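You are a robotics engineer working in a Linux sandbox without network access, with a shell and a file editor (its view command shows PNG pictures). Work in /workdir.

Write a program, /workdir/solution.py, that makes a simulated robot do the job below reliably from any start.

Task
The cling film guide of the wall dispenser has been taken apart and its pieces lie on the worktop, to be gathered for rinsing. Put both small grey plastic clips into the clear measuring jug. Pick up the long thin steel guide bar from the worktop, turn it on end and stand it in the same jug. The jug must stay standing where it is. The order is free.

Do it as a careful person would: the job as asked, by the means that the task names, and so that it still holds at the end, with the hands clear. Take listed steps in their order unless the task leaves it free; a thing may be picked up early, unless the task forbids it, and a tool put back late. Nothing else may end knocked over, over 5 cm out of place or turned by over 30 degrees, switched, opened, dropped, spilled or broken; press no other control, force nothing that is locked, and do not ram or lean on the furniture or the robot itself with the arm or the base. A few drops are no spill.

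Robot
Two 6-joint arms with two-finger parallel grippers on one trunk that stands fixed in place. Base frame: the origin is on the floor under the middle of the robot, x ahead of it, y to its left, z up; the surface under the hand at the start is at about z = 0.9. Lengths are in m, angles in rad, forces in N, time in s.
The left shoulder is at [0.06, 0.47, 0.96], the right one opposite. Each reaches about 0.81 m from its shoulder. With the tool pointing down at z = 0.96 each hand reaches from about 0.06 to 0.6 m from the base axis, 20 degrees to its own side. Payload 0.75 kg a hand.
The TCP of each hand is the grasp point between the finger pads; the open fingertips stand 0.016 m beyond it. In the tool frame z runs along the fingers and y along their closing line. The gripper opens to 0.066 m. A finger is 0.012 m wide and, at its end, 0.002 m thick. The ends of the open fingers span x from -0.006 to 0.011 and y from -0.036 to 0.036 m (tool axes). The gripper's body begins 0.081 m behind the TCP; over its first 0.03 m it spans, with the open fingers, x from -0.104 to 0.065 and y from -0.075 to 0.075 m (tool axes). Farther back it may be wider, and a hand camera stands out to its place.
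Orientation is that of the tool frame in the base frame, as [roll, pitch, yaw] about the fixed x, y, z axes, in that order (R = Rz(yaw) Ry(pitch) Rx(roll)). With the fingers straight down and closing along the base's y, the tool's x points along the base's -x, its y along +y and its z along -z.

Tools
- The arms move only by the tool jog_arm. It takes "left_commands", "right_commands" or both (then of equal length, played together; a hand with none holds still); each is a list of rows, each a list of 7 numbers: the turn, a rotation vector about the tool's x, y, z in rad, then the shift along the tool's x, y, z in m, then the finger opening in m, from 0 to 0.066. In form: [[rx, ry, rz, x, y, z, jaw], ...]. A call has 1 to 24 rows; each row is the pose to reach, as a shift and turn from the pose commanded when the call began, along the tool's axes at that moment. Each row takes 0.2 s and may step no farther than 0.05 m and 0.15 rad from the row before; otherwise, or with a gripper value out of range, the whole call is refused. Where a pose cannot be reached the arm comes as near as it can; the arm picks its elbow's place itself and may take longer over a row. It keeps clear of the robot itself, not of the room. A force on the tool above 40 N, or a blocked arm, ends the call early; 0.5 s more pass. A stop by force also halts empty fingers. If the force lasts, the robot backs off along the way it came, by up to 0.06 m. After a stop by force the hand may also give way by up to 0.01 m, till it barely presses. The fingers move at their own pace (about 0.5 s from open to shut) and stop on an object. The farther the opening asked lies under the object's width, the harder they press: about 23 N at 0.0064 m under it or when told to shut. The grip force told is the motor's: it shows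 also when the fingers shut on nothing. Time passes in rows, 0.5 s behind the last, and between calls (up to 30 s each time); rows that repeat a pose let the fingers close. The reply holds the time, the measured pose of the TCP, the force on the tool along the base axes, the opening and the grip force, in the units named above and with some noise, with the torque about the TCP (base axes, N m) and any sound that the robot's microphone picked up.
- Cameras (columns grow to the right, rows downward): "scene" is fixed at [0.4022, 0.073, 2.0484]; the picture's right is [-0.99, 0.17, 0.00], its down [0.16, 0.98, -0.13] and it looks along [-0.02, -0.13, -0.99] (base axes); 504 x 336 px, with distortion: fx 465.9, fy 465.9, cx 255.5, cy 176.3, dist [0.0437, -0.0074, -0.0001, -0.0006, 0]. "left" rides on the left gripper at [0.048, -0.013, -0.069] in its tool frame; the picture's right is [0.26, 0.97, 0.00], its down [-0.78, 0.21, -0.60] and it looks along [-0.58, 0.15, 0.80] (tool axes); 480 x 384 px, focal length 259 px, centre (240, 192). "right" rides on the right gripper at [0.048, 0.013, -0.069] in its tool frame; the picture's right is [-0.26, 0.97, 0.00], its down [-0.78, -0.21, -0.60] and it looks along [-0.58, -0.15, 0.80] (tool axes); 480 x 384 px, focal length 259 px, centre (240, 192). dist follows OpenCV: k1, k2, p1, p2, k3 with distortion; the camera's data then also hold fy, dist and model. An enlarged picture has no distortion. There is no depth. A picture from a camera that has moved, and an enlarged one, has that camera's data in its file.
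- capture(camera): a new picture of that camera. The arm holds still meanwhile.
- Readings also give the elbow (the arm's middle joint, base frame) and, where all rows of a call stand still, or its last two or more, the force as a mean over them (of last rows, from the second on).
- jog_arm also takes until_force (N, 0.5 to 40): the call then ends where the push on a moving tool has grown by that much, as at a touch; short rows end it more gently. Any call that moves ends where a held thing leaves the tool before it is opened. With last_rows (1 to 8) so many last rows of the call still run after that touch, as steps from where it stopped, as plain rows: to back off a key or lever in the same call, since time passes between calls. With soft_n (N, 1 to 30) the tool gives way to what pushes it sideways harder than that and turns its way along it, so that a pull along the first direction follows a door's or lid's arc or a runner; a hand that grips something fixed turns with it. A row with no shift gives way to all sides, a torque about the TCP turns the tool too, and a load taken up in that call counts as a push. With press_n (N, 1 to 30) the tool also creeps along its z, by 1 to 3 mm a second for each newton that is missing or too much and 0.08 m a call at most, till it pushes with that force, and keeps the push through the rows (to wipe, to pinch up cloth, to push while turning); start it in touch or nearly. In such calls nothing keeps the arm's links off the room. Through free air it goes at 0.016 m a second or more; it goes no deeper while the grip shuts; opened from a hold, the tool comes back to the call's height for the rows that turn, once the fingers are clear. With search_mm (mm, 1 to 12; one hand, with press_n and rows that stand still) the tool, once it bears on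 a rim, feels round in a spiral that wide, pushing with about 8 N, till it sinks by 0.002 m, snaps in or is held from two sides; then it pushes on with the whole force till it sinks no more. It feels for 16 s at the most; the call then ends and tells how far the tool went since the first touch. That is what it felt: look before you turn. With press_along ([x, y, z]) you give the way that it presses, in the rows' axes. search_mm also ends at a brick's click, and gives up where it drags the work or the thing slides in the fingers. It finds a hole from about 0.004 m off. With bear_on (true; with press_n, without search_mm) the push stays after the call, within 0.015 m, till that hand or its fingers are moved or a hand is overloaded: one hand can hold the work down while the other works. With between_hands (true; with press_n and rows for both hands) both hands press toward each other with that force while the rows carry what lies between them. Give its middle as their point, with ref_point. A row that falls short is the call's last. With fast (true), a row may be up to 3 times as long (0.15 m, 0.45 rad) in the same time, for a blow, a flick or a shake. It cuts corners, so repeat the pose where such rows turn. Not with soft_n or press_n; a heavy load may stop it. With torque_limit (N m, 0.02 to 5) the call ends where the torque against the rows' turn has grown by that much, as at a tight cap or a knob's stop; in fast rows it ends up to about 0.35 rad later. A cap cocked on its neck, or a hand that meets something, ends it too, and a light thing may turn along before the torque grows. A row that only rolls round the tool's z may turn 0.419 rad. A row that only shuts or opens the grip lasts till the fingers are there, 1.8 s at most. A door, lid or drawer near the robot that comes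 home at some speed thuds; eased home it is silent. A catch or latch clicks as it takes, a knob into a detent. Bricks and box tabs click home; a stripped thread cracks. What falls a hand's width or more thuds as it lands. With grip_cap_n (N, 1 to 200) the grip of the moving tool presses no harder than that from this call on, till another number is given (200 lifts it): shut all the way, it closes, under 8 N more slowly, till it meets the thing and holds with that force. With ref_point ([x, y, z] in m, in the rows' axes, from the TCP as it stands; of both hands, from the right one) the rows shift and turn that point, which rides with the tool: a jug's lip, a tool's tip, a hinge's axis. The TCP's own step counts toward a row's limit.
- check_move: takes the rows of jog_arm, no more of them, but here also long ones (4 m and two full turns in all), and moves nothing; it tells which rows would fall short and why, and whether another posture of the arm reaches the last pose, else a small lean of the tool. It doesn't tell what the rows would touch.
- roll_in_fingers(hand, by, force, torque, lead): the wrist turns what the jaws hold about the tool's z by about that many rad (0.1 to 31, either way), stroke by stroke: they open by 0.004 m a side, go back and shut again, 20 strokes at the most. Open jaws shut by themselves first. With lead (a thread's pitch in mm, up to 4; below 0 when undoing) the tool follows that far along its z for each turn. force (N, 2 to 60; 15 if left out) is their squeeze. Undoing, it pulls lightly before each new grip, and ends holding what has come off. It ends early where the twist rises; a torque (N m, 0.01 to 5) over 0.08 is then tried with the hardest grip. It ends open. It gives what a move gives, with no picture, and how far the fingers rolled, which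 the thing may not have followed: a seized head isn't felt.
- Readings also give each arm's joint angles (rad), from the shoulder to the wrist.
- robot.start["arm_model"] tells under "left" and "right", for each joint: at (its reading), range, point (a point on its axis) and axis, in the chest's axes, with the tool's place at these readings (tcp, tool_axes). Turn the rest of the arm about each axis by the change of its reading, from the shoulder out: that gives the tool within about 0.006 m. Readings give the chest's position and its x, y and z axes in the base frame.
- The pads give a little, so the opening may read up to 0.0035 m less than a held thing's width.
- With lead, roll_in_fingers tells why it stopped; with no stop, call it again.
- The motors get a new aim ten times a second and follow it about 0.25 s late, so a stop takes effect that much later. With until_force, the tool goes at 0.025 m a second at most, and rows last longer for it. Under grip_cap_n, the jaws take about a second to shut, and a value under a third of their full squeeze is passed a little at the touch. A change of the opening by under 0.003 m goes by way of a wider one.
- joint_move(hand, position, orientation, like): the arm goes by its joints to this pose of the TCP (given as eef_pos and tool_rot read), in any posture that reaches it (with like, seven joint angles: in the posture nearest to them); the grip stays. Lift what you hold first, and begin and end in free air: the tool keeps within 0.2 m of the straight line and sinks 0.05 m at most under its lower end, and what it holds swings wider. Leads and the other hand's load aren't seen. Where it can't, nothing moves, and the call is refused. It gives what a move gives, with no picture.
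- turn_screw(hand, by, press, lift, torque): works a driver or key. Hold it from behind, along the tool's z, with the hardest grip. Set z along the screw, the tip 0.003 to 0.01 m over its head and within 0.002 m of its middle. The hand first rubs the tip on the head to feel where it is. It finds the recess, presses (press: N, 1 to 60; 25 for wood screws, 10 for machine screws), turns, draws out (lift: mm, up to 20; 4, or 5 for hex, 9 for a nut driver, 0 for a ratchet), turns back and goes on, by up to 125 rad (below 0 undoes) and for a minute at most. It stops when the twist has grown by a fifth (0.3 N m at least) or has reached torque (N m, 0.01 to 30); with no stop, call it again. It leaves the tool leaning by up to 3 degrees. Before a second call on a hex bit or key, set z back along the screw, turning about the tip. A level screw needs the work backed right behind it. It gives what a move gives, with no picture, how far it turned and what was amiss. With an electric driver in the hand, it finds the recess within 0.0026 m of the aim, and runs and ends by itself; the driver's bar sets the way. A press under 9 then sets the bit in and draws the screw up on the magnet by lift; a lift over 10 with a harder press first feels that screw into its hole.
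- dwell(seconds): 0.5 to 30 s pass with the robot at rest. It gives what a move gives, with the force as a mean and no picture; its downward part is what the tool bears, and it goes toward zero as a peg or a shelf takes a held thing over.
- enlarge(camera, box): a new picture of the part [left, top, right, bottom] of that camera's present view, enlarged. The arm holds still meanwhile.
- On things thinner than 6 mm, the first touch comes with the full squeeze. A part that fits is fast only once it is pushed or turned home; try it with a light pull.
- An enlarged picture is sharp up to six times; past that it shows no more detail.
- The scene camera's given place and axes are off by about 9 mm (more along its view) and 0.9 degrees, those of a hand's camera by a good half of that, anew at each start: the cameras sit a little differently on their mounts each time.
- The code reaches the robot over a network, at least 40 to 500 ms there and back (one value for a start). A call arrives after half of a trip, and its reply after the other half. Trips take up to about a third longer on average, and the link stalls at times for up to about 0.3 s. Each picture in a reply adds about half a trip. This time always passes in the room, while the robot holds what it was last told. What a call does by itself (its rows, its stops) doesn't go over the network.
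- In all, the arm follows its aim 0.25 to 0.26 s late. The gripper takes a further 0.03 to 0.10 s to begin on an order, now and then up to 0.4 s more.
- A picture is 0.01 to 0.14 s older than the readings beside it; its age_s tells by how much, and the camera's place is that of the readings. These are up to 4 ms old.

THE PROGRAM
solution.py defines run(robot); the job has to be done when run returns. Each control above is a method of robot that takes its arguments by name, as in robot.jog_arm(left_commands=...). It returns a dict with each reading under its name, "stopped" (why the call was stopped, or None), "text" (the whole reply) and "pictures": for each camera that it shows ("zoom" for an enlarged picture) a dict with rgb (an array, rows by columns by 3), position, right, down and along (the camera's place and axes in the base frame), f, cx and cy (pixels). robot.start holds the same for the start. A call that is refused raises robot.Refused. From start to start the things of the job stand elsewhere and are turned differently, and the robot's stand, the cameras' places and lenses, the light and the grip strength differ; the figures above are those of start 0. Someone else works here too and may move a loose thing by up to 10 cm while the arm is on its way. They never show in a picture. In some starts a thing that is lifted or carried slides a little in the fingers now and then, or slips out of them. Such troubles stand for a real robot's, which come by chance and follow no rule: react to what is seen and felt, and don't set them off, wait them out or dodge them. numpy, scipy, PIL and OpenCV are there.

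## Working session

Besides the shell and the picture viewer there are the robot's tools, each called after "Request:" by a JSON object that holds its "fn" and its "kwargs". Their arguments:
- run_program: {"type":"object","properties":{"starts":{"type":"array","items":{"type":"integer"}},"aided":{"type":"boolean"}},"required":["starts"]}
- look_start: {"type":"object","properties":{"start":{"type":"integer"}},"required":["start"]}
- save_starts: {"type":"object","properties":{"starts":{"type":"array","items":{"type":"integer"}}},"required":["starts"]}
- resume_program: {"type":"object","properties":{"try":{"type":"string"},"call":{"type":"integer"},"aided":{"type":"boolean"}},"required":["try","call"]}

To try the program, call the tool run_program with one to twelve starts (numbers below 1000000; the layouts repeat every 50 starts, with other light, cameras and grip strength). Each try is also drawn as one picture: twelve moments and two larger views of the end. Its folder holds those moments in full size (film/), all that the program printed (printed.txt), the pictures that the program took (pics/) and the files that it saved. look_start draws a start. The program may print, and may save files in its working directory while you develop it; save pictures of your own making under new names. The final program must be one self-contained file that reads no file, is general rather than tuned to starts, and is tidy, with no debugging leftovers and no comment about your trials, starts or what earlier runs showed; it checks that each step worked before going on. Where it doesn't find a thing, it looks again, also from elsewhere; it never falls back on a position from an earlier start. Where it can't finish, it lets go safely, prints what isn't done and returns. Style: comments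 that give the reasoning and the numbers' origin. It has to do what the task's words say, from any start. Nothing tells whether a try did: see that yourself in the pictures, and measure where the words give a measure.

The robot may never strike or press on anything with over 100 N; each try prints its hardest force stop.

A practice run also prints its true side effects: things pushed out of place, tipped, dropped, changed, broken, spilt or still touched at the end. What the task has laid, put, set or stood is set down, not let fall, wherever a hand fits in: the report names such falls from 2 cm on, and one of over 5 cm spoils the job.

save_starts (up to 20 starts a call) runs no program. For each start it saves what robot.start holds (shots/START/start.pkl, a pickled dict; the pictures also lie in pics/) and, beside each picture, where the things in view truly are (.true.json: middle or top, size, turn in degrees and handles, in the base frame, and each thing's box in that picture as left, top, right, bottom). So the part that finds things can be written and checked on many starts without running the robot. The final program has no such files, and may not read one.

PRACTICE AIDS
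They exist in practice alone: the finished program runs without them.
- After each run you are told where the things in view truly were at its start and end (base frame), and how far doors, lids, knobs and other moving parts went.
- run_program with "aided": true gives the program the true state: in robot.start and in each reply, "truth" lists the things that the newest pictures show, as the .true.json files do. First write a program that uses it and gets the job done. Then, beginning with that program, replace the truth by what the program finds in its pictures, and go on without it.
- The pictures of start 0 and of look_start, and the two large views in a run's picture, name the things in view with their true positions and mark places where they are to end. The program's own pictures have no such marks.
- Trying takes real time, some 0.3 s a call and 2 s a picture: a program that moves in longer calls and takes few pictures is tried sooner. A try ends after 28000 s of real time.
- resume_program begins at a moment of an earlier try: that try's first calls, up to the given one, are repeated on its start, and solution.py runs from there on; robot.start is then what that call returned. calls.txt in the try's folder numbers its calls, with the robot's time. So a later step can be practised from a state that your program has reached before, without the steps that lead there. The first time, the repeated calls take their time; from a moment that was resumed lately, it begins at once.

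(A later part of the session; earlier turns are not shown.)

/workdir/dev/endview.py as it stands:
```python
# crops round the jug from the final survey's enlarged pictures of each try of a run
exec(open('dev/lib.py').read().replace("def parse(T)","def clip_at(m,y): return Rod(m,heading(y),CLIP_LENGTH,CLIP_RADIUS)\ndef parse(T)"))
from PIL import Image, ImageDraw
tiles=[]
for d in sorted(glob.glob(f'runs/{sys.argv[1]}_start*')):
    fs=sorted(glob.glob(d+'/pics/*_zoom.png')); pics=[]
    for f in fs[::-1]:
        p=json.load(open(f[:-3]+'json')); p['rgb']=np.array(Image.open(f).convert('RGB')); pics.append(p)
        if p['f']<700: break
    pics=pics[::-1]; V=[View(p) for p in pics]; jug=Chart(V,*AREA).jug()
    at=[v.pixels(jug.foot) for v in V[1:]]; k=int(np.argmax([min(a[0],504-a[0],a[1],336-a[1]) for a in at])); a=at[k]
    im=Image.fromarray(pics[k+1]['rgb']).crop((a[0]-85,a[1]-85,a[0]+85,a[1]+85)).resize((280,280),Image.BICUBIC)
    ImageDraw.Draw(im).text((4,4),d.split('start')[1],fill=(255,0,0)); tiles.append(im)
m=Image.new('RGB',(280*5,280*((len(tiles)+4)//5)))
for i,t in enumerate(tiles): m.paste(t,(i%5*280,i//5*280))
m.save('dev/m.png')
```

View /workdir/dev/m.png

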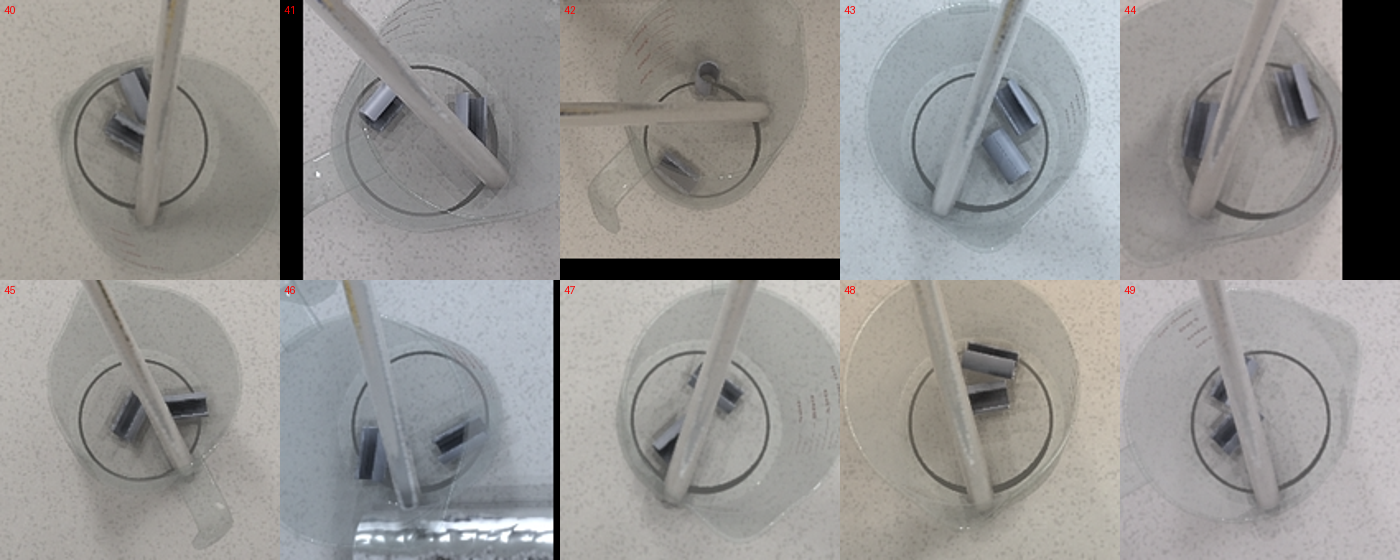

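Request:
{"fn": "run_program", "kwargs": {"starts": [1000,1001,1002,1003,1004,1005,1006,1007,1008,1009]}}

```text
start 1000: the program ran to its end; ended at 227 s after 185 calls; force stops 0; side effects: none; picture: runs/028_start1000/film.png
truly, at the start (base frame, m): film clip middle [0.494, 0.096, 0.907], turned -101.0 degrees; measuring jug middle [0.598, -0.062, 0.972], turned 81.0 degrees; film clip middle [0.292, -0.159, 0.907], turned -48.0 degrees; guide bar middle [0.403, -0.115, 0.907], turned -83.0 degrees; lid middle [0.64, 0.45, 0.959], turned -84.0 degrees; food box middle [0.64, 0.45, 0.93], turned -84.0 degrees; cherry tomato middle [0.644, -0.341, 0.922], turned -10.0 degrees; cherry tomato middle [0.66, -0.368, 0.922], turned -90.0 degrees; cereal bowl middle [0.66, -0.35, 0.934], turned -90.0 degrees
truly, at the end (base frame, m): film clip middle [0.572, -0.063, 0.912], turned -113.0 degrees; measuring jug middle [0.598, -0.062, 0.972], turned 81.0 degrees; guide bar middle [0.541, -0.092, 1.058], turned -166.0 degrees; lid middle [0.64, 0.45, 0.959], turned -84.0 degrees; cherry tomato middle [0.644, -0.341, 0.922], turned -10.0 degrees; cherry tomato middle [0.66, -0.368, 0.922], turned -90.0 degrees; cereal bowl middle [0.66, -0.35, 0.934], turned -90.0 degrees
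truly, parts that move: film clip's sprung half turns from -6 (shut) to 28 (open) degrees: -6 at the start, -6.1 to -6 on the way, -6 at the end; film clip's sprung half turns from -6 (shut) to 28 (open) degrees: -6 at the start, -6 to -6 on the way, -6 at the end; film clip's sprung half turns from -6 (shut) to 28 (open) degrees: -6 at the start, -6 to -6 on the way, -6 at the end; film clip's sprung half turns from -6 (shut) to 28 (open) degrees: -6.1 at the start, -6.1 to -6.1 on the way, -6.1 at the end; film clip's sprung half turns from -6 (shut) to 28 (open) degrees: -6.1 at the start, -6.1 to -6.1 on the way, -6.1 at the end; film clip's sprung half turns from -6 (shut) to 28 (open) degrees: -6.1 at the start, -6.1 to -6.1 on the way, -6.1 at the end; film clip's sprung half turns from -6 (shut) to 28 (open) degrees: -6.1 at the start, -6.1 to -6.1 on the way, -6.1 at the end; film clip's sprung half turns from -6 (shut) to 28 (open) degrees: -6.1 at the start, -6.1 to -6.1 on the way, -6.1 at the end
done: both clips and the bar are in the jug

start 1001: the program ran to its end; ended at 173 s after 141 calls; force stops 0; side effects: none; picture: runs/028_start1001/film.png
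truly, at the start (base frame, m): film clip middle [0.311, 0.051, 0.907], turned 33.0 degrees; measuring jug middle [0.5, -0.174, 0.972], turned -34.0 degrees; film clip middle [0.289, -0.215, 0.907], turned 165.0 degrees; guide bar middle [0.453, -0.015, 0.907], turned 3.0 degrees; lid middle [0.59, 0.4, 0.959], turned -84.0 degrees; film clip's sprung half middle [0.291, -0.206, 0.908], turned to -6.0 degrees (shut -6.0, open 28.0); food box middle [0.59, 0.4, 0.93], turned -84.0 degrees; cherry tomato middle [0.594, -0.391, 0.922], turned -10.0 degrees; cereal bowl middle [0.61, -0.4, 0.934], turned -90.0 degrees; cherry tomato middle [0.61, -0.418, 0.922], turned -90.0 degrees; cherry tomato middle [0.626, -0.391, 0.922], turned -50.0 degrees; tomato middle [0.63, -0.61, 0.931], turned -90.0 degrees; side plate middle [0.62, -0.62, 0.91], turned -70.0 degrees; sponge middle [0.62, 0.66, 0.916]
truly, at the end (base frame, m): film clip middle [0.478, -0.149, 0.912], turned -101.0 degrees; measuring jug middle [0.5, -0.175, 0.972], turned -34.0 degrees; film clip middle [0.519, -0.175, 0.91], turned 160.0 degrees; guide bar middle [0.468, -0.22, 1.06], turned 59.0 degrees; lid middle [0.59, 0.4, 0.959], turned -84.0 degrees; food box middle [0.59, 0.4, 0.93], turned -84.0 degrees; cherry tomato middle [0.594, -0.391, 0.922], turned -10.0 degrees; cereal bowl middle [0.61, -0.4, 0.934], turned -90.0 degrees; cherry tomato middle [0.61, -0.418, 0.922], turned -90.0 degrees; cherry tomato middle [0.626, -0.391, 0.922], turned -50.0 degrees; tomato middle [0.63, -0.61, 0.931], turned -90.0 degrees; film clip's sprung half middle [0.515, -0.184, 0.912], turned to -6.0 degrees (shut -6.0, open 28.0); side plate middle [0.62, -0.62, 0.91], turned -70.0 degrees; sponge middle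 [0.62, 0.66, 0.916]; film clip's sprung half middle [0.486, -0.151, 0.908], turned to -6.0 degrees (shut -6.0, open 28.0)
truly, parts that move: film clip's sprung half turns from -6 (shut) to 28 (open) degrees: -6 at the start, -6 to -6 on the way, -6 at the end; film clip's sprung half turns from -6 (shut) to 28 (open) degrees: -6 at the start, -6 to -6 on the way, -6 at the end; film clip's sprung half turns from -6 (shut) to 28 (open) degrees: -6 at the start, -6 to -6 on the way, -6 at the end; film clip's sprung half turns from -6 (shut) to 28 (open) degrees: -6.1 at the start, -6.1 to -6.1 on the way, -6.1 at the end; film clip's sprung half turns from -6 (shut) to 28 (open) degrees: -6.1 at the start, -6.1 to -6.1 on the way, -6.1 at the end; film clip's sprung half turns from -6 (shut) to 28 (open) degrees: -6.1 at the start, -6.1 to -6.1 on the way, -6.1 at the end; film clip's sprung half turns from -6 (shut) to 28 (open) degrees: -6.1 at the start, -6.1 to -6.1 on the way, -6.1 at the end; film clip's sprung half turns from -6 (shut) to 28 (open) degrees: -6.1 at the start, -6.1 to -6.1 on the way, -6.1 at the end
done: both clips and the bar are in the jug

start 1002: the program ran to its end; ended at 229 s after 154 calls; force stops 0; side effects: none; picture: runs/028_start1002/film.png
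truly, at the start (base frame, m): film clip middle [0.324, 0.171, 0.907], turned 7.0 degrees; measuring jug middle [0.599, 0.047, 0.972], turned 41.0 degrees; film clip middle [0.321, 0.057, 0.907], turned 112.0 degrees; guide bar middle [0.368, -0.09, 0.907], turned 97.0 degrees; lid middle [0.64, 0.5, 0.959], turned -84.0 degrees; film clip's sprung half middle [0.325, 0.162, 0.908], turned to -6.0 degrees (shut -6.0, open 28.0); food box middle [0.64, 0.5, 0.93], turned -84.0 degrees; bread roll middle [0.64, 0.32, 0.923]; tomato middle [0.68, -0.51, 0.931], turned -90.0 degrees; side plate middle [0.67, -0.52, 0.91], turned -70.0 degrees
truly, at the end (base frame, m): film clip middle [0.607, 0.071, 0.912], turned 161.0 degrees; measuring jug middle [0.598, 0.047, 0.972], turned 41.0 degrees; guide bar middle [0.533, 0.055, 1.059], turned 167.0 degrees; lid middle [0.64, 0.5, 0.959], turned -84.0 degrees; food box middle [0.64, 0.5, 0.93], turned -84.0 degrees; tomato middle [0.68, -0.51, 0.931], turned -90.0 degrees; bread roll middle [0.64, 0.32, 0.923]; side plate middle [0.67, -0.52, 0.91], turned -70.0 degrees
truly, parts that move: film clip's sprung half turns from -6 (shut) to 28 (open) degrees: -6 at the start, -6 to -6 on the way, -6 at the end; film clip's sprung half turns from -6 (shut) to 28 (open) degrees: -6 at the start, -6 to -6 on the way, -6 at the end; film clip's sprung half turns from -6 (shut) to 28 (open) degrees: -6 at the start, -6 to -6 on the way, -6 at the end; film clip's sprung half turns from -6 (shut) to 28 (open) degrees: -6.1 at the start, -6.1 to -6.1 on the way, -6.1 at the end; film clip's sprung half turns from -6 (shut) to 28 (open) degrees: -6.1 at the start, -6.1 to -6.1 on the way, -6.1 at the end; film clip's sprung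 half turns from -6 (shut) to 28 (open) degrees: -6.1 at the start, -6.1 to -6.1 on the way, -6.1 at the end; film clip's sprung half turns from -6 (shut) to 28 (open) degrees: -6.1 at the start, -6.1 to -6.1 on the way, -6.1 at the end; film clip's sprung half turns from -6 (shut) to 28 (open) degrees: -6.1 at the start, -6.1 to -6.1 on the way, -6.1 at the end
setback: the left hand does not find the thing where it lay
done: both clips and the bar are in the jug

start 1003: the program ran to its end; ended at 240 s after 197 calls; force stops 0; side effects: none; picture: runs/028_start1003/film.png
truly, at the start (base frame, m): film clip middle [0.278, -0.008, 0.907], turned -16.0 degrees; measuring jug middle [0.532, 0.104, 0.972], turned -102.0 degrees; film clip middle [0.242, -0.204, 0.907], turned 146.0 degrees; guide bar middle [0.396, 0.017, 0.907], turned 83.0 degrees; lid middle [0.59, 0.5, 0.959], turned -84.0 degrees; food box middle [0.59, 0.5, 0.93], turned -84.0 degrees; film clip's sprung half middle [0.248, -0.196, 0.908], turned to -6.0 degrees (shut -6.0, open 28.0); bread roll middle [0.59, 0.32, 0.923]; tomato middle [0.63, -0.51, 0.931], turned -90.0 degrees; side plate middle [0.62, -0.52, 0.91], turned -70.0 degrees; cherry tomato middle [0.594, -0.291, 0.922], turned -10.0 degrees; cherry tomato middle [0.61, -0.318, 0.922], turned -90.0 degrees; cereal bowl middle [0.61, -0.3, 0.934], turned -90.0 degrees; cherry tomato middle [0.626, -0.291, 0.922], turned -50.0 degrees
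truly, at the end (base frame, m): measuring jug middle [0.532, 0.105, 0.972], turned -102.0 degrees; film clip middle [0.57, 0.13, 0.91], turned 111.0 degrees; guide bar middle [0.498, 0.076, 1.059], turned 53.0 degrees; lid middle [0.59, 0.5, 0.959], turned -84.0 degrees; food box middle [0.59, 0.5, 0.93], turned -84.0 degrees; bread roll middle [0.59, 0.32, 0.923]; tomato middle [0.63, -0.51, 0.931], turned -90.0 degrees; side plate middle [0.62, -0.52, 0.91], turned -70.0 degrees; cherry tomato middle [0.594, -0.291, 0.922], turned -10.0 degrees; cherry tomato middle [0.61, -0.318, 0.922], turned -90.0 degrees; cereal bowl middle [0.61, -0.3, 0.934], turned -90.0 degrees; cherry tomato middle [0.626, -0.291, 0.922], turned -50.0 degrees
truly, parts that move: film clip's sprung half turns from -6 (shut) to 28 (open) degrees: -6 at the start, -6 to -6 on the way, -6 at the end; film clip's sprung half turns from -6 (shut) to 28 (open) degrees: -6 at the start, -6 to -6 on the way, -6 at the end; film clip's sprung half turns from -6 (shut) to 28 (open) degrees: -6 at the start, -6 to -6 on the way, -6 at the end; top right kitchen unit drawer slides from 0 (shut) to 575 (open) mm: 0 at the start, 0 to 0 on the way, 0 at the end; film clip's sprung half turns from -6 (shut) to 28 (open) degrees: -6 at the start, -6 to -6 on the way, -6 at the end; second right kitchen unit drawer slides from 0 (shut) to 575 (open) mm: 0 at the start, 0 to 0 on the way, 0 at the end; film clip's sprung half turns from -6 (shut) to 28 (open) degrees: -6 at the start, -6 to -6 on the way, -6 at the end; film clip's sprung half turns from -6 (shut) to 28 (open) degrees: -6.1 at the start, -6.1 to -6.1 on the way, -6.1 at the end
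setback: the left hand does not find the thing where it lay
done: both clips and the bar are in the jug

start 1004: the program ran to its end; ended at 165 s after 139 calls; force stops 0; side effects: none; picture: runs/028_start1004/film.png
truly, at the start (base frame, m): film clip middle [0.236, 0.082, 0.907], turned -102.0 degrees; measuring jug middle [0.541, 0.041, 0.972], turned -83.0 degrees; film clip middle [0.238, 0.032, 0.907], turned -74.0 degrees; guide bar middle [0.375, -0.103, 0.907], turned 72.0 degrees; lid middle [0.59, 0.5, 0.959], turned -84.0 degrees; food box middle [0.59, 0.5, 0.93], turned -84.0 degrees; bread roll middle [0.59, 0.32, 0.923]; tomato middle [0.63, -0.51, 0.931], turned -90.0 degrees; side plate middle [0.62, -0.52, 0.91], turned -70.0 degrees; cherry tomato middle [0.594, -0.291, 0.922], turned -10.0 degrees; cherry tomato middle [0.61, -0.318, 0.922], turned -90.0 degrees; cereal bowl middle [0.61, -0.3, 0.934], turned -90.0 degrees; cherry tomato middle [0.626, -0.291, 0.922], turned -50.0 degrees
truly, at the end (base frame, m): measuring jug middle [0.54, 0.041, 0.972], turned -83.0 degrees; film clip middle [0.538, 0.08, 0.912], turned -111.0 degrees; guide bar middle [0.484, 0.073, 1.058], turned 160.0 degrees; lid middle [0.59, 0.5, 0.959], turned -84.0 degrees; food box middle [0.59, 0.5, 0.93], turned -84.0 degrees; tomato middle [0.63, -0.51, 0.931], turned -90.0 degrees; side plate middle [0.62, -0.52, 0.91], turned -70.0 degrees; bread roll middle [0.59, 0.32, 0.923]; cherry tomato middle [0.594, -0.291, 0.922], turned -10.0 degrees; cherry tomato middle [0.61, -0.318, 0.922], turned -90.0 degrees; cereal bowl middle [0.61, -0.3, 0.934], turned -90.0 degrees; cherry tomato middle [0.626, -0.291, 0.922], turned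 -50.0 degrees
truly, parts that move: film clip's sprung half turns from -6 (shut) to 28 (open) degrees: -6 at the start, -6 to -6 on the way, -6 at the end; film clip's sprung half turns from -6 (shut) to 28 (open) degrees: -6 at the start, -6 to -6 on the way, -6 at the end; top right kitchen unit drawer slides from 0 (shut) to 575 (open) mm: 0 at the start, 0 to 0 on the way, 0 at the end; second right kitchen unit drawer slides from 0 (shut) to 575 (open) mm: 0 at the start, 0 to 0 on the way, 0 at the end; film clip's sprung half turns from -6 (shut) to 28 (open) degrees: -6.1 at the start, -6.1 to -6.1 on the way, -6.1 at the end; film clip's sprung half turns from -6 (shut) to 28 (open) degrees: -6.1 at the start, -6.1 to -6.1 on the way, -6.1 at the end; film clip's sprung half turns from -6 (shut) to 28 (open) degrees: -6.1 at the start, -6.1 to -6.1 on the way, -6.1 at the end; film clip's sprung half turns from -6 (shut) to 28 (open) degrees: -6.1 at the start, -6.1 to -6.1 on the way, -6.1 at the end
done: both clips and the bar are in the jug

start 1005: the program ran to its end; ended at 199 s after 174 calls; force stops 0; side effects: none; picture: runs/028_start1005/film.png
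truly, at the start (base frame, m): film clip middle [0.244, -0.107, 0.907], turned 15.0 degrees; measuring jug middle [0.52, -0.194, 0.972], turned -18.0 degrees; film clip middle [0.307, -0.206, 0.907], turned -85.0 degrees; guide bar middle [0.422, 0.009, 0.907], turned -2.0 degrees; film clip's sprung half middle [0.298, -0.207, 0.908], turned to -6.0 degrees (shut -6.0, open 28.0); lid middle [0.59, 0.4, 0.959], turned -84.0 degrees; film clip's sprung half middle [0.246, -0.116, 0.908], turned to -6.0 degrees (shut -6.0, open 28.0); food box middle [0.59, 0.4, 0.93], turned -84.0 degrees; cherry tomato middle [0.594, -0.391, 0.922], turned -10.0 degrees; sponge middle [0.62, 0.66, 0.916]; top left kitchen unit drawer middle [0.521, 0.395, 0.777], slid to 0.0 (shut 0.0, open 0.575); cereal bowl middle [0.61, -0.4, 0.934], turned -90.0 degrees
truly, at the end (base frame, m): measuring jug middle [0.52, -0.194, 0.972], turned -18.0 degrees; guide bar middle [0.473, -0.235, 1.059], turned 49.0 degrees; lid middle [0.59, 0.4, 0.959], turned -84.0 degrees; food box middle [0.59, 0.4, 0.93], turned -84.0 degrees; cherry tomato middle [0.594, -0.391, 0.922], turned -10.0 degrees; cereal bowl middle [0.61, -0.4, 0.934], turned -90.0 degrees; cherry tomato middle [0.61, -0.419, 0.922], turned -90.0 degrees; film clip's sprung half middle [0.491, -0.2, 0.918], turned to -6.0 degrees (shut -6.0, open 28.0); cherry tomato middle [0.626, -0.391, 0.922], turned -50.0 degrees; tomato middle [0.63, -0.61, 0.931], turned -90.0 degrees; side plate middle [0.62, -0.62, 0.91], turned -70.0 degrees; sponge middle [0.62, 0.66, 0.916]; top left kitchen unit drawer middle [0.521, 0.395, 0.777], slid to 0.0 (shut 0.0, open 0.575)
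truly, parts that move: film clip's sprung half turns from -6 (shut) to 28 (open) degrees: -6 at the start, -6 to -6 on the way, -6 at the end; film clip's sprung half turns from -6 (shut) to 28 (open) degrees: -6 at the start, -6 to -6 on the way, -6 at the end; top left kitchen unit drawer slides from 0 (shut) to 575 (open) mm: 0 at the start, 0 to 0 on the way, 0 at the end; top right kitchen unit drawer slides from 0 (shut) to 575 (open) mm: 0 at the start, 0 to 0 on the way, 0 at the end; second right kitchen unit drawer slides from 0 (shut) to 575 (open) mm: 0 at the start, 0 to 0 on the way, 0 at the end; film clip's sprung half turns from -6 (shut) to 28 (open) degrees: -6.1 at the start, -6.1 to -6.1 on the way, -6.1 at the end; film clip's sprung half turns from -6 (shut) to 28 (open) degrees: -6.1 at the start, -6.1 to -6.1 on the way, -6.1 at the end; film clip's sprung half turns from -6 (shut) to 28 (open) degrees: -6.1 at the start, -6.1 to -6.1 on the way, -6.1 at the end
setback: the right hand does not find the thing where it lay
done: both clips and the bar are in the jug

start 1006: the program ran to its end; ended at 204 s after 200 calls; force stops 0; side effects: none; picture: runs/028_start1006/film.png
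truly, at the start (base frame, m): film clip middle [0.267, -0.055, 0.907], turned 120.0 degrees; measuring jug middle [0.553, -0.003, 0.972], turned 154.0 degrees; film clip middle [0.253, -0.118, 0.907], turned -4.0 degrees; guide bar middle [0.407, -0.234, 0.907], turned -83.0 degrees; lid middle [0.59, 0.35, 0.959], turned -84.0 degrees; cherry tomato middle [0.594, -0.441, 0.922], turned -10.0 degrees; cereal bowl middle [0.61, -0.45, 0.934], turned -90.0 degrees; cherry tomato middle [0.61, -0.468, 0.922], turned -90.0 degrees; food box middle [0.59, 0.35, 0.93], turned -84.0 degrees; cherry tomato middle [0.626, -0.441, 0.922], turned -50.0 degrees; sponge middle [0.62, 0.61, 0.916]; film clip's sprung half middle [0.252, -0.127, 0.908], turned to -6.0 degrees (shut -6.0, open 28.0); tomato middle [0.63, -0.66, 0.931], turned -90.0 degrees
truly, at the end (base frame, m): film clip middle [0.538, -0.024, 0.91], turned 120.0 degrees; measuring jug middle [0.553, -0.003, 0.972], turned 154.0 degrees; film clip middle [0.587, -0.004, 0.908], turned 57.0 degrees; guide bar middle [0.55, -0.064, 1.059], turned 76.0 degrees; lid middle [0.59, 0.35, 0.959], turned -84.0 degrees; cherry tomato middle [0.594, -0.441, 0.922], turned -10.0 degrees; food box middle [0.59, 0.35, 0.93], turned -84.0 degrees; cereal bowl middle [0.61, -0.45, 0.934], turned -90.0 degrees; cherry tomato middle [0.61, -0.468, 0.922], turned -90.0 degrees; cherry tomato middle [0.626, -0.441, 0.922], turned -50.0 degrees; sponge middle [0.62, 0.61, 0.916]
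truly, parts that move: film clip's sprung half turns from -6 (shut) to 28 (open) degrees: -6 at the start, -6 to -6 on the way, -6 at the end; film clip's sprung half turns from -6 (shut) to 28 (open) degrees: -6 at the start, -6 to -6 on the way, -6 at the end; film clip's sprung half turns from -6 (shut) to 28 (open) degrees: -6 at the start, -6 to -6 on the way, -6 at the end; film clip's sprung half turns from -6 (shut) to 28 (open) degrees: -6.1 at the start, -6.1 to -6.1 on the way, -6.1 at the end; film clip's sprung half turns from -6 (shut) to 28 (open) degrees: -6.1 at the start, -6.1 to -6.1 on the way, -6.1 at the end; film clip's sprung half turns from -6 (shut) to 28 (open) degrees: -6.1 at the start, -6.1 to -6.1 on the way, -6.1 at the end; film clip's sprung half turns from -6 (shut) to 28 (open) degrees: -6.1 at the start, -6.1 to -6.1 on the way, -6.1 at the end; film clip's sprung half turns from -6 (shut) to 28 (open) degrees: -6.1 at the start, -6.1 to -6.1 on the way, -6.1 at the end
setback: the hand and the scene camera disagree about a clip's place
setback: the right hand does not find the thing where it lay
done: both clips and the bar are in the jug

start 1007: the program ran to its end; ended at 272 s after 205 calls; force stops 0; side effects: none; picture: runs/028_start1007/film.png
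truly, at the start (base frame, m): film clip middle [0.309, 0.192, 0.907], turned -17.0 degrees; measuring jug middle [0.536, -0.077, 0.972], turned 116.0 degrees; guide bar middle [0.42, -0.004, 0.907], turned 90.0 degrees; lid middle [0.59, 0.45, 0.959], turned -84.0 degrees; food box middle [0.59, 0.45, 0.93], turned -84.0 degrees; film clip's sprung half middle [0.307, 0.183, 0.908], turned to -6.0 degrees (shut -6.0, open 28.0); cherry tomato middle [0.594, -0.341, 0.922], turned -10.0 degrees; cherry tomato middle [0.61, -0.368, 0.922], turned -90.0 degrees; cereal bowl middle [0.61, -0.35, 0.934], turned -90.0 degrees; tomato middle [0.63, -0.56, 0.931], turned -90.0 degrees; film clip's sprung half middle [0.274, -0.143, 0.908], turned to -6.0 degrees (shut -6.0, open 28.0); side plate middle [0.62, -0.57, 0.91], turned -70.0 degrees; bread roll middle [0.59, 0.27, 0.923]; cherry tomato middle [0.626, -0.341, 0.922], turned -50.0 degrees; top left kitchen unit drawer middle [0.521, 0.445, 0.777], slid to 0.0 (shut 0.0, open 0.575)
truly, at the end (base frame, m): film clip middle [0.569, -0.113, 0.91], turned 63.0 degrees; measuring jug middle [0.536, -0.078, 0.972], turned 116.0 degrees; guide bar middle [0.518, -0.039, 1.059], turned 106.0 degrees; lid middle [0.59, 0.45, 0.959], turned -84.0 degrees; food box middle [0.59, 0.45, 0.93], turned -84.0 degrees; cherry tomato middle [0.594, -0.341, 0.922], turned -10.0 degrees; cherry tomato middle [0.61, -0.368, 0.922], turned -90.0 degrees; cereal bowl middle [0.61, -0.35, 0.934], turned -90.0 degrees; tomato middle [0.63, -0.56, 0.931], turned -90.0 degrees; side plate middle [0.62, -0.57, 0.91], turned -70.0 degrees; cherry tomato middle [0.626, -0.341, 0.922], turned -50.0 degrees; bread roll middle [0.59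, 0.27, 0.923]; top left kitchen unit drawer middle [0.521, 0.445, 0.777], slid to 0.0 (shut 0.0, open 0.575)
truly, parts that move: film clip's sprung half turns from -6 (shut) to 28 (open) degrees: -6 at the start, -6 to -6 on the way, -6 at the end; film clip's sprung half turns from -6 (shut) to 28 (open) degrees: -6 at the start, -6 to -6 on the way, -6 at the end; top left kitchen unit drawer slides from 0 (shut) to 575 (open) mm: 0 at the start, 0 to 0 on the way, 0 at the end; top right kitchen unit drawer slides from 0 (shut) to 575 (open) mm: 0 at the start, 0 to 0 on the way, 0 at the end; second right kitchen unit drawer slides from 0 (shut) to 575 (open) mm: 0 at the start, 0 to 0 on the way, 0 at the end; film clip's sprung half turns from -6 (shut) to 28 (open) degrees: -6.1 at the start, -6.1 to -6.1 on the way, -6.1 at the end; film clip's sprung half turns from -6 (shut) to 28 (open) degrees: -6.1 at the start, -6.1 to -6.1 on the way, -6.1 at the end; film clip's sprung half turns from -6 (shut) to 28 (open) degrees: -6.1 at the start, -6.1 to -6.1 on the way, -6.1 at the end
setback: the hand and the scene camera disagree about a clip's place
done: both clips and the bar are in the jug

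start 1008: the program ran to its end; ended at 269 s after 198 calls; force stops 0; side effects: none; picture: runs/028_start1008/film.png
truly, at the start (base frame, m): film clip middle [0.366, -0.118, 0.907], turned -136.0 degrees; measuring jug middle [0.544, -0.171, 0.972], turned -129.0 degrees; film clip middle [0.359, -0.279, 0.907], turned -105.0 degrees; guide bar middle [0.266, -0.099, 0.907], turned 94.0 degrees; film clip's sprung half middle [0.35, -0.277, 0.908], turned to -6.0 degrees (shut -6.0, open 28.0); lid middle [0.59, 0.4, 0.959], turned -84.0 degrees; food box middle [0.59, 0.4, 0.93], turned -84.0 degrees; film clip's sprung half middle [0.359, -0.111, 0.908], turned to -6.0 degrees (shut -6.0, open 28.0); sponge middle [0.62, 0.66, 0.916]; top left kitchen unit drawer middle [0.521, 0.395, 0.777], slid to 0.0 (shut 0.0, open 0.575); cherry tomato middle [0.594, -0.391, 0.922], turned -10.0 degrees
truly, at the end (base frame, m): measuring jug middle [0.545, -0.17, 0.972], turned -128.0 degrees; guide bar middle [0.502, -0.184, 1.059], turned 17.0 degrees; lid middle [0.59, 0.4, 0.959], turned -84.0 degrees; food box middle [0.59, 0.4, 0.93], turned -84.0 degrees; cherry tomato middle [0.594, -0.391, 0.922], turned -10.0 degrees; cereal bowl middle [0.61, -0.4, 0.934], turned -90.0 degrees; cherry tomato middle [0.61, -0.419, 0.922], turned -90.0 degrees; cherry tomato middle [0.626, -0.391, 0.922], turned -50.0 degrees; tomato middle [0.63, -0.61, 0.931], turned -90.0 degrees; side plate middle [0.62, -0.62, 0.91], turned -70.0 degrees; sponge middle [0.62, 0.66, 0.916]; top left kitchen unit drawer middle [0.521, 0.395, 0.777], slid to 0.0 (shut 0.0, open 0.575)
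truly, parts that move: film clip's sprung half turns from -6 (shut) to 28 (open) degrees: -6 at the start, -6 to -6 on the way, -6 at the end; film clip's sprung half turns from -6 (shut) to 28 (open) degrees: -6 at the start, -6 to -6 on the way, -6 at the end; top left kitchen unit drawer slides from 0 (shut) to 575 (open) mm: 0 at the start, 0 to 0 on the way, 0 at the end; top right kitchen unit drawer slides from 0 (shut) to 575 (open) mm: 0 at the start, 0 to 0 on the way, 0 at the end; second right kitchen unit drawer slides from 0 (shut) to 575 (open) mm: 0 at the start, 0 to 0 on the way, 0 at the end; film clip's sprung half turns from -6 (shut) to 28 (open) degrees: -6.1 at the start, -6.1 to -6.1 on the way, -6.1 at the end; film clip's sprung half turns from -6 (shut) to 28 (open) degrees: -6.1 at the start, -6.1 to -6.1 on the way, -6.1 at the end; film clip's sprung half turns from -6 (shut) to 28 (open) degrees: -6.1 at the start, -6.1 to -6.1 on the way, -6.1 at the end
setback: the right hand does not find the thing where it lay
done: both clips and the bar are in the jug

start 1009: the program ran to its end; ended at 229 s after 163 calls; force stops 0; side effects: none; picture: runs/028_start1009/film.png
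truly, at the start (base frame, m): film clip middle [0.403, 0.099, 0.907], turned -78.0 degrees; measuring jug middle [0.524, -0.046, 0.972], turned 54.0 degrees; film clip middle [0.27, -0.083, 0.907], turned -10.0 degrees; guide bar middle [0.341, -0.045, 0.907], turned -90.0 degrees; lid middle [0.59, 0.5, 0.959], turned -84.0 degrees; food box middle [0.59, 0.5, 0.93], turned -84.0 degrees; bread roll middle [0.59, 0.32, 0.923]; tomato middle [0.63, -0.51, 0.931], turned -90.0 degrees; side plate middle [0.62, -0.52, 0.91], turned -70.0 degrees; cherry tomato middle [0.594, -0.291, 0.922], turned -10.0 degrees; cherry tomato middle [0.61, -0.318, 0.922], turned -90.0 degrees; cereal bowl middle [0.61, -0.3, 0.934], turned -90.0 degrees; cherry tomato middle [0.626, -0.291, 0.922], turned -50.0 degrees
truly, at the end (base frame, m): film clip middle [0.497, -0.081, 0.91], turned -109.0 degrees; measuring jug middle [0.523, -0.046, 0.972], turned 54.0 degrees; guide bar middle [0.458, -0.071, 1.058], turned -164.0 degrees; lid middle [0.59, 0.5, 0.959], turned -84.0 degrees; food box middle [0.59, 0.5, 0.93], turned -84.0 degrees; bread roll middle [0.59, 0.32, 0.923]; tomato middle [0.63, -0.51, 0.931], turned -90.0 degrees; side plate middle [0.62, -0.52, 0.91], turned -70.0 degrees; cherry tomato middle [0.594, -0.291, 0.922], turned -10.0 degrees; cherry tomato middle [0.61, -0.318, 0.922], turned -90.0 degrees; cereal bowl middle [0.61, -0.3, 0.934], turned -90.0 degrees
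truly, parts that move: film clip's sprung half turns from -6 (shut) to 28 (open) degrees: -6 at the start, -6.1 to -6 on the way, -6 at the end; top right kitchen unit drawer slides from 0 (shut) to 575 (open) mm: 0 at the start, 0 to 0 on the way, 0 at the end; film clip's sprung half turns from -6 (shut) to 28 (open) degrees: -6 at the start, -6 to -6 on the way, -6 at the end; film clip's sprung half turns from -6 (shut) to 28 (open) degrees: -6 at the start, -6 to -6 on the way, -6 at the end; film clip's sprung half turns from -6 (shut) to 28 (open) degrees: -6.1 at the start, -6.1 to -6.1 on the way, -6.1 at the end; dispenser lid turns from 0 (shut) to 102 (open) degrees: 101.7 at the start, 101.7 to 101.7 on the way, 101.7 at the end; film clip's sprung half turns from -6 (shut) to 28 (open) degrees: -6.1 at the start, -6.1 to -6.1 on the way, -6.1 at the end; film clip's sprung half turns from -6 (shut) to 28 (open) degrees: -6.1 at the start, -6.1 to -6.1 on the way, -6.1 at the end
setback: the right hand does not find the thing where it lay
done: both clips and the bar are in the jug
```

```bash
cd /workdir && python dev/endview.py 028
```

```text
(no output)
```

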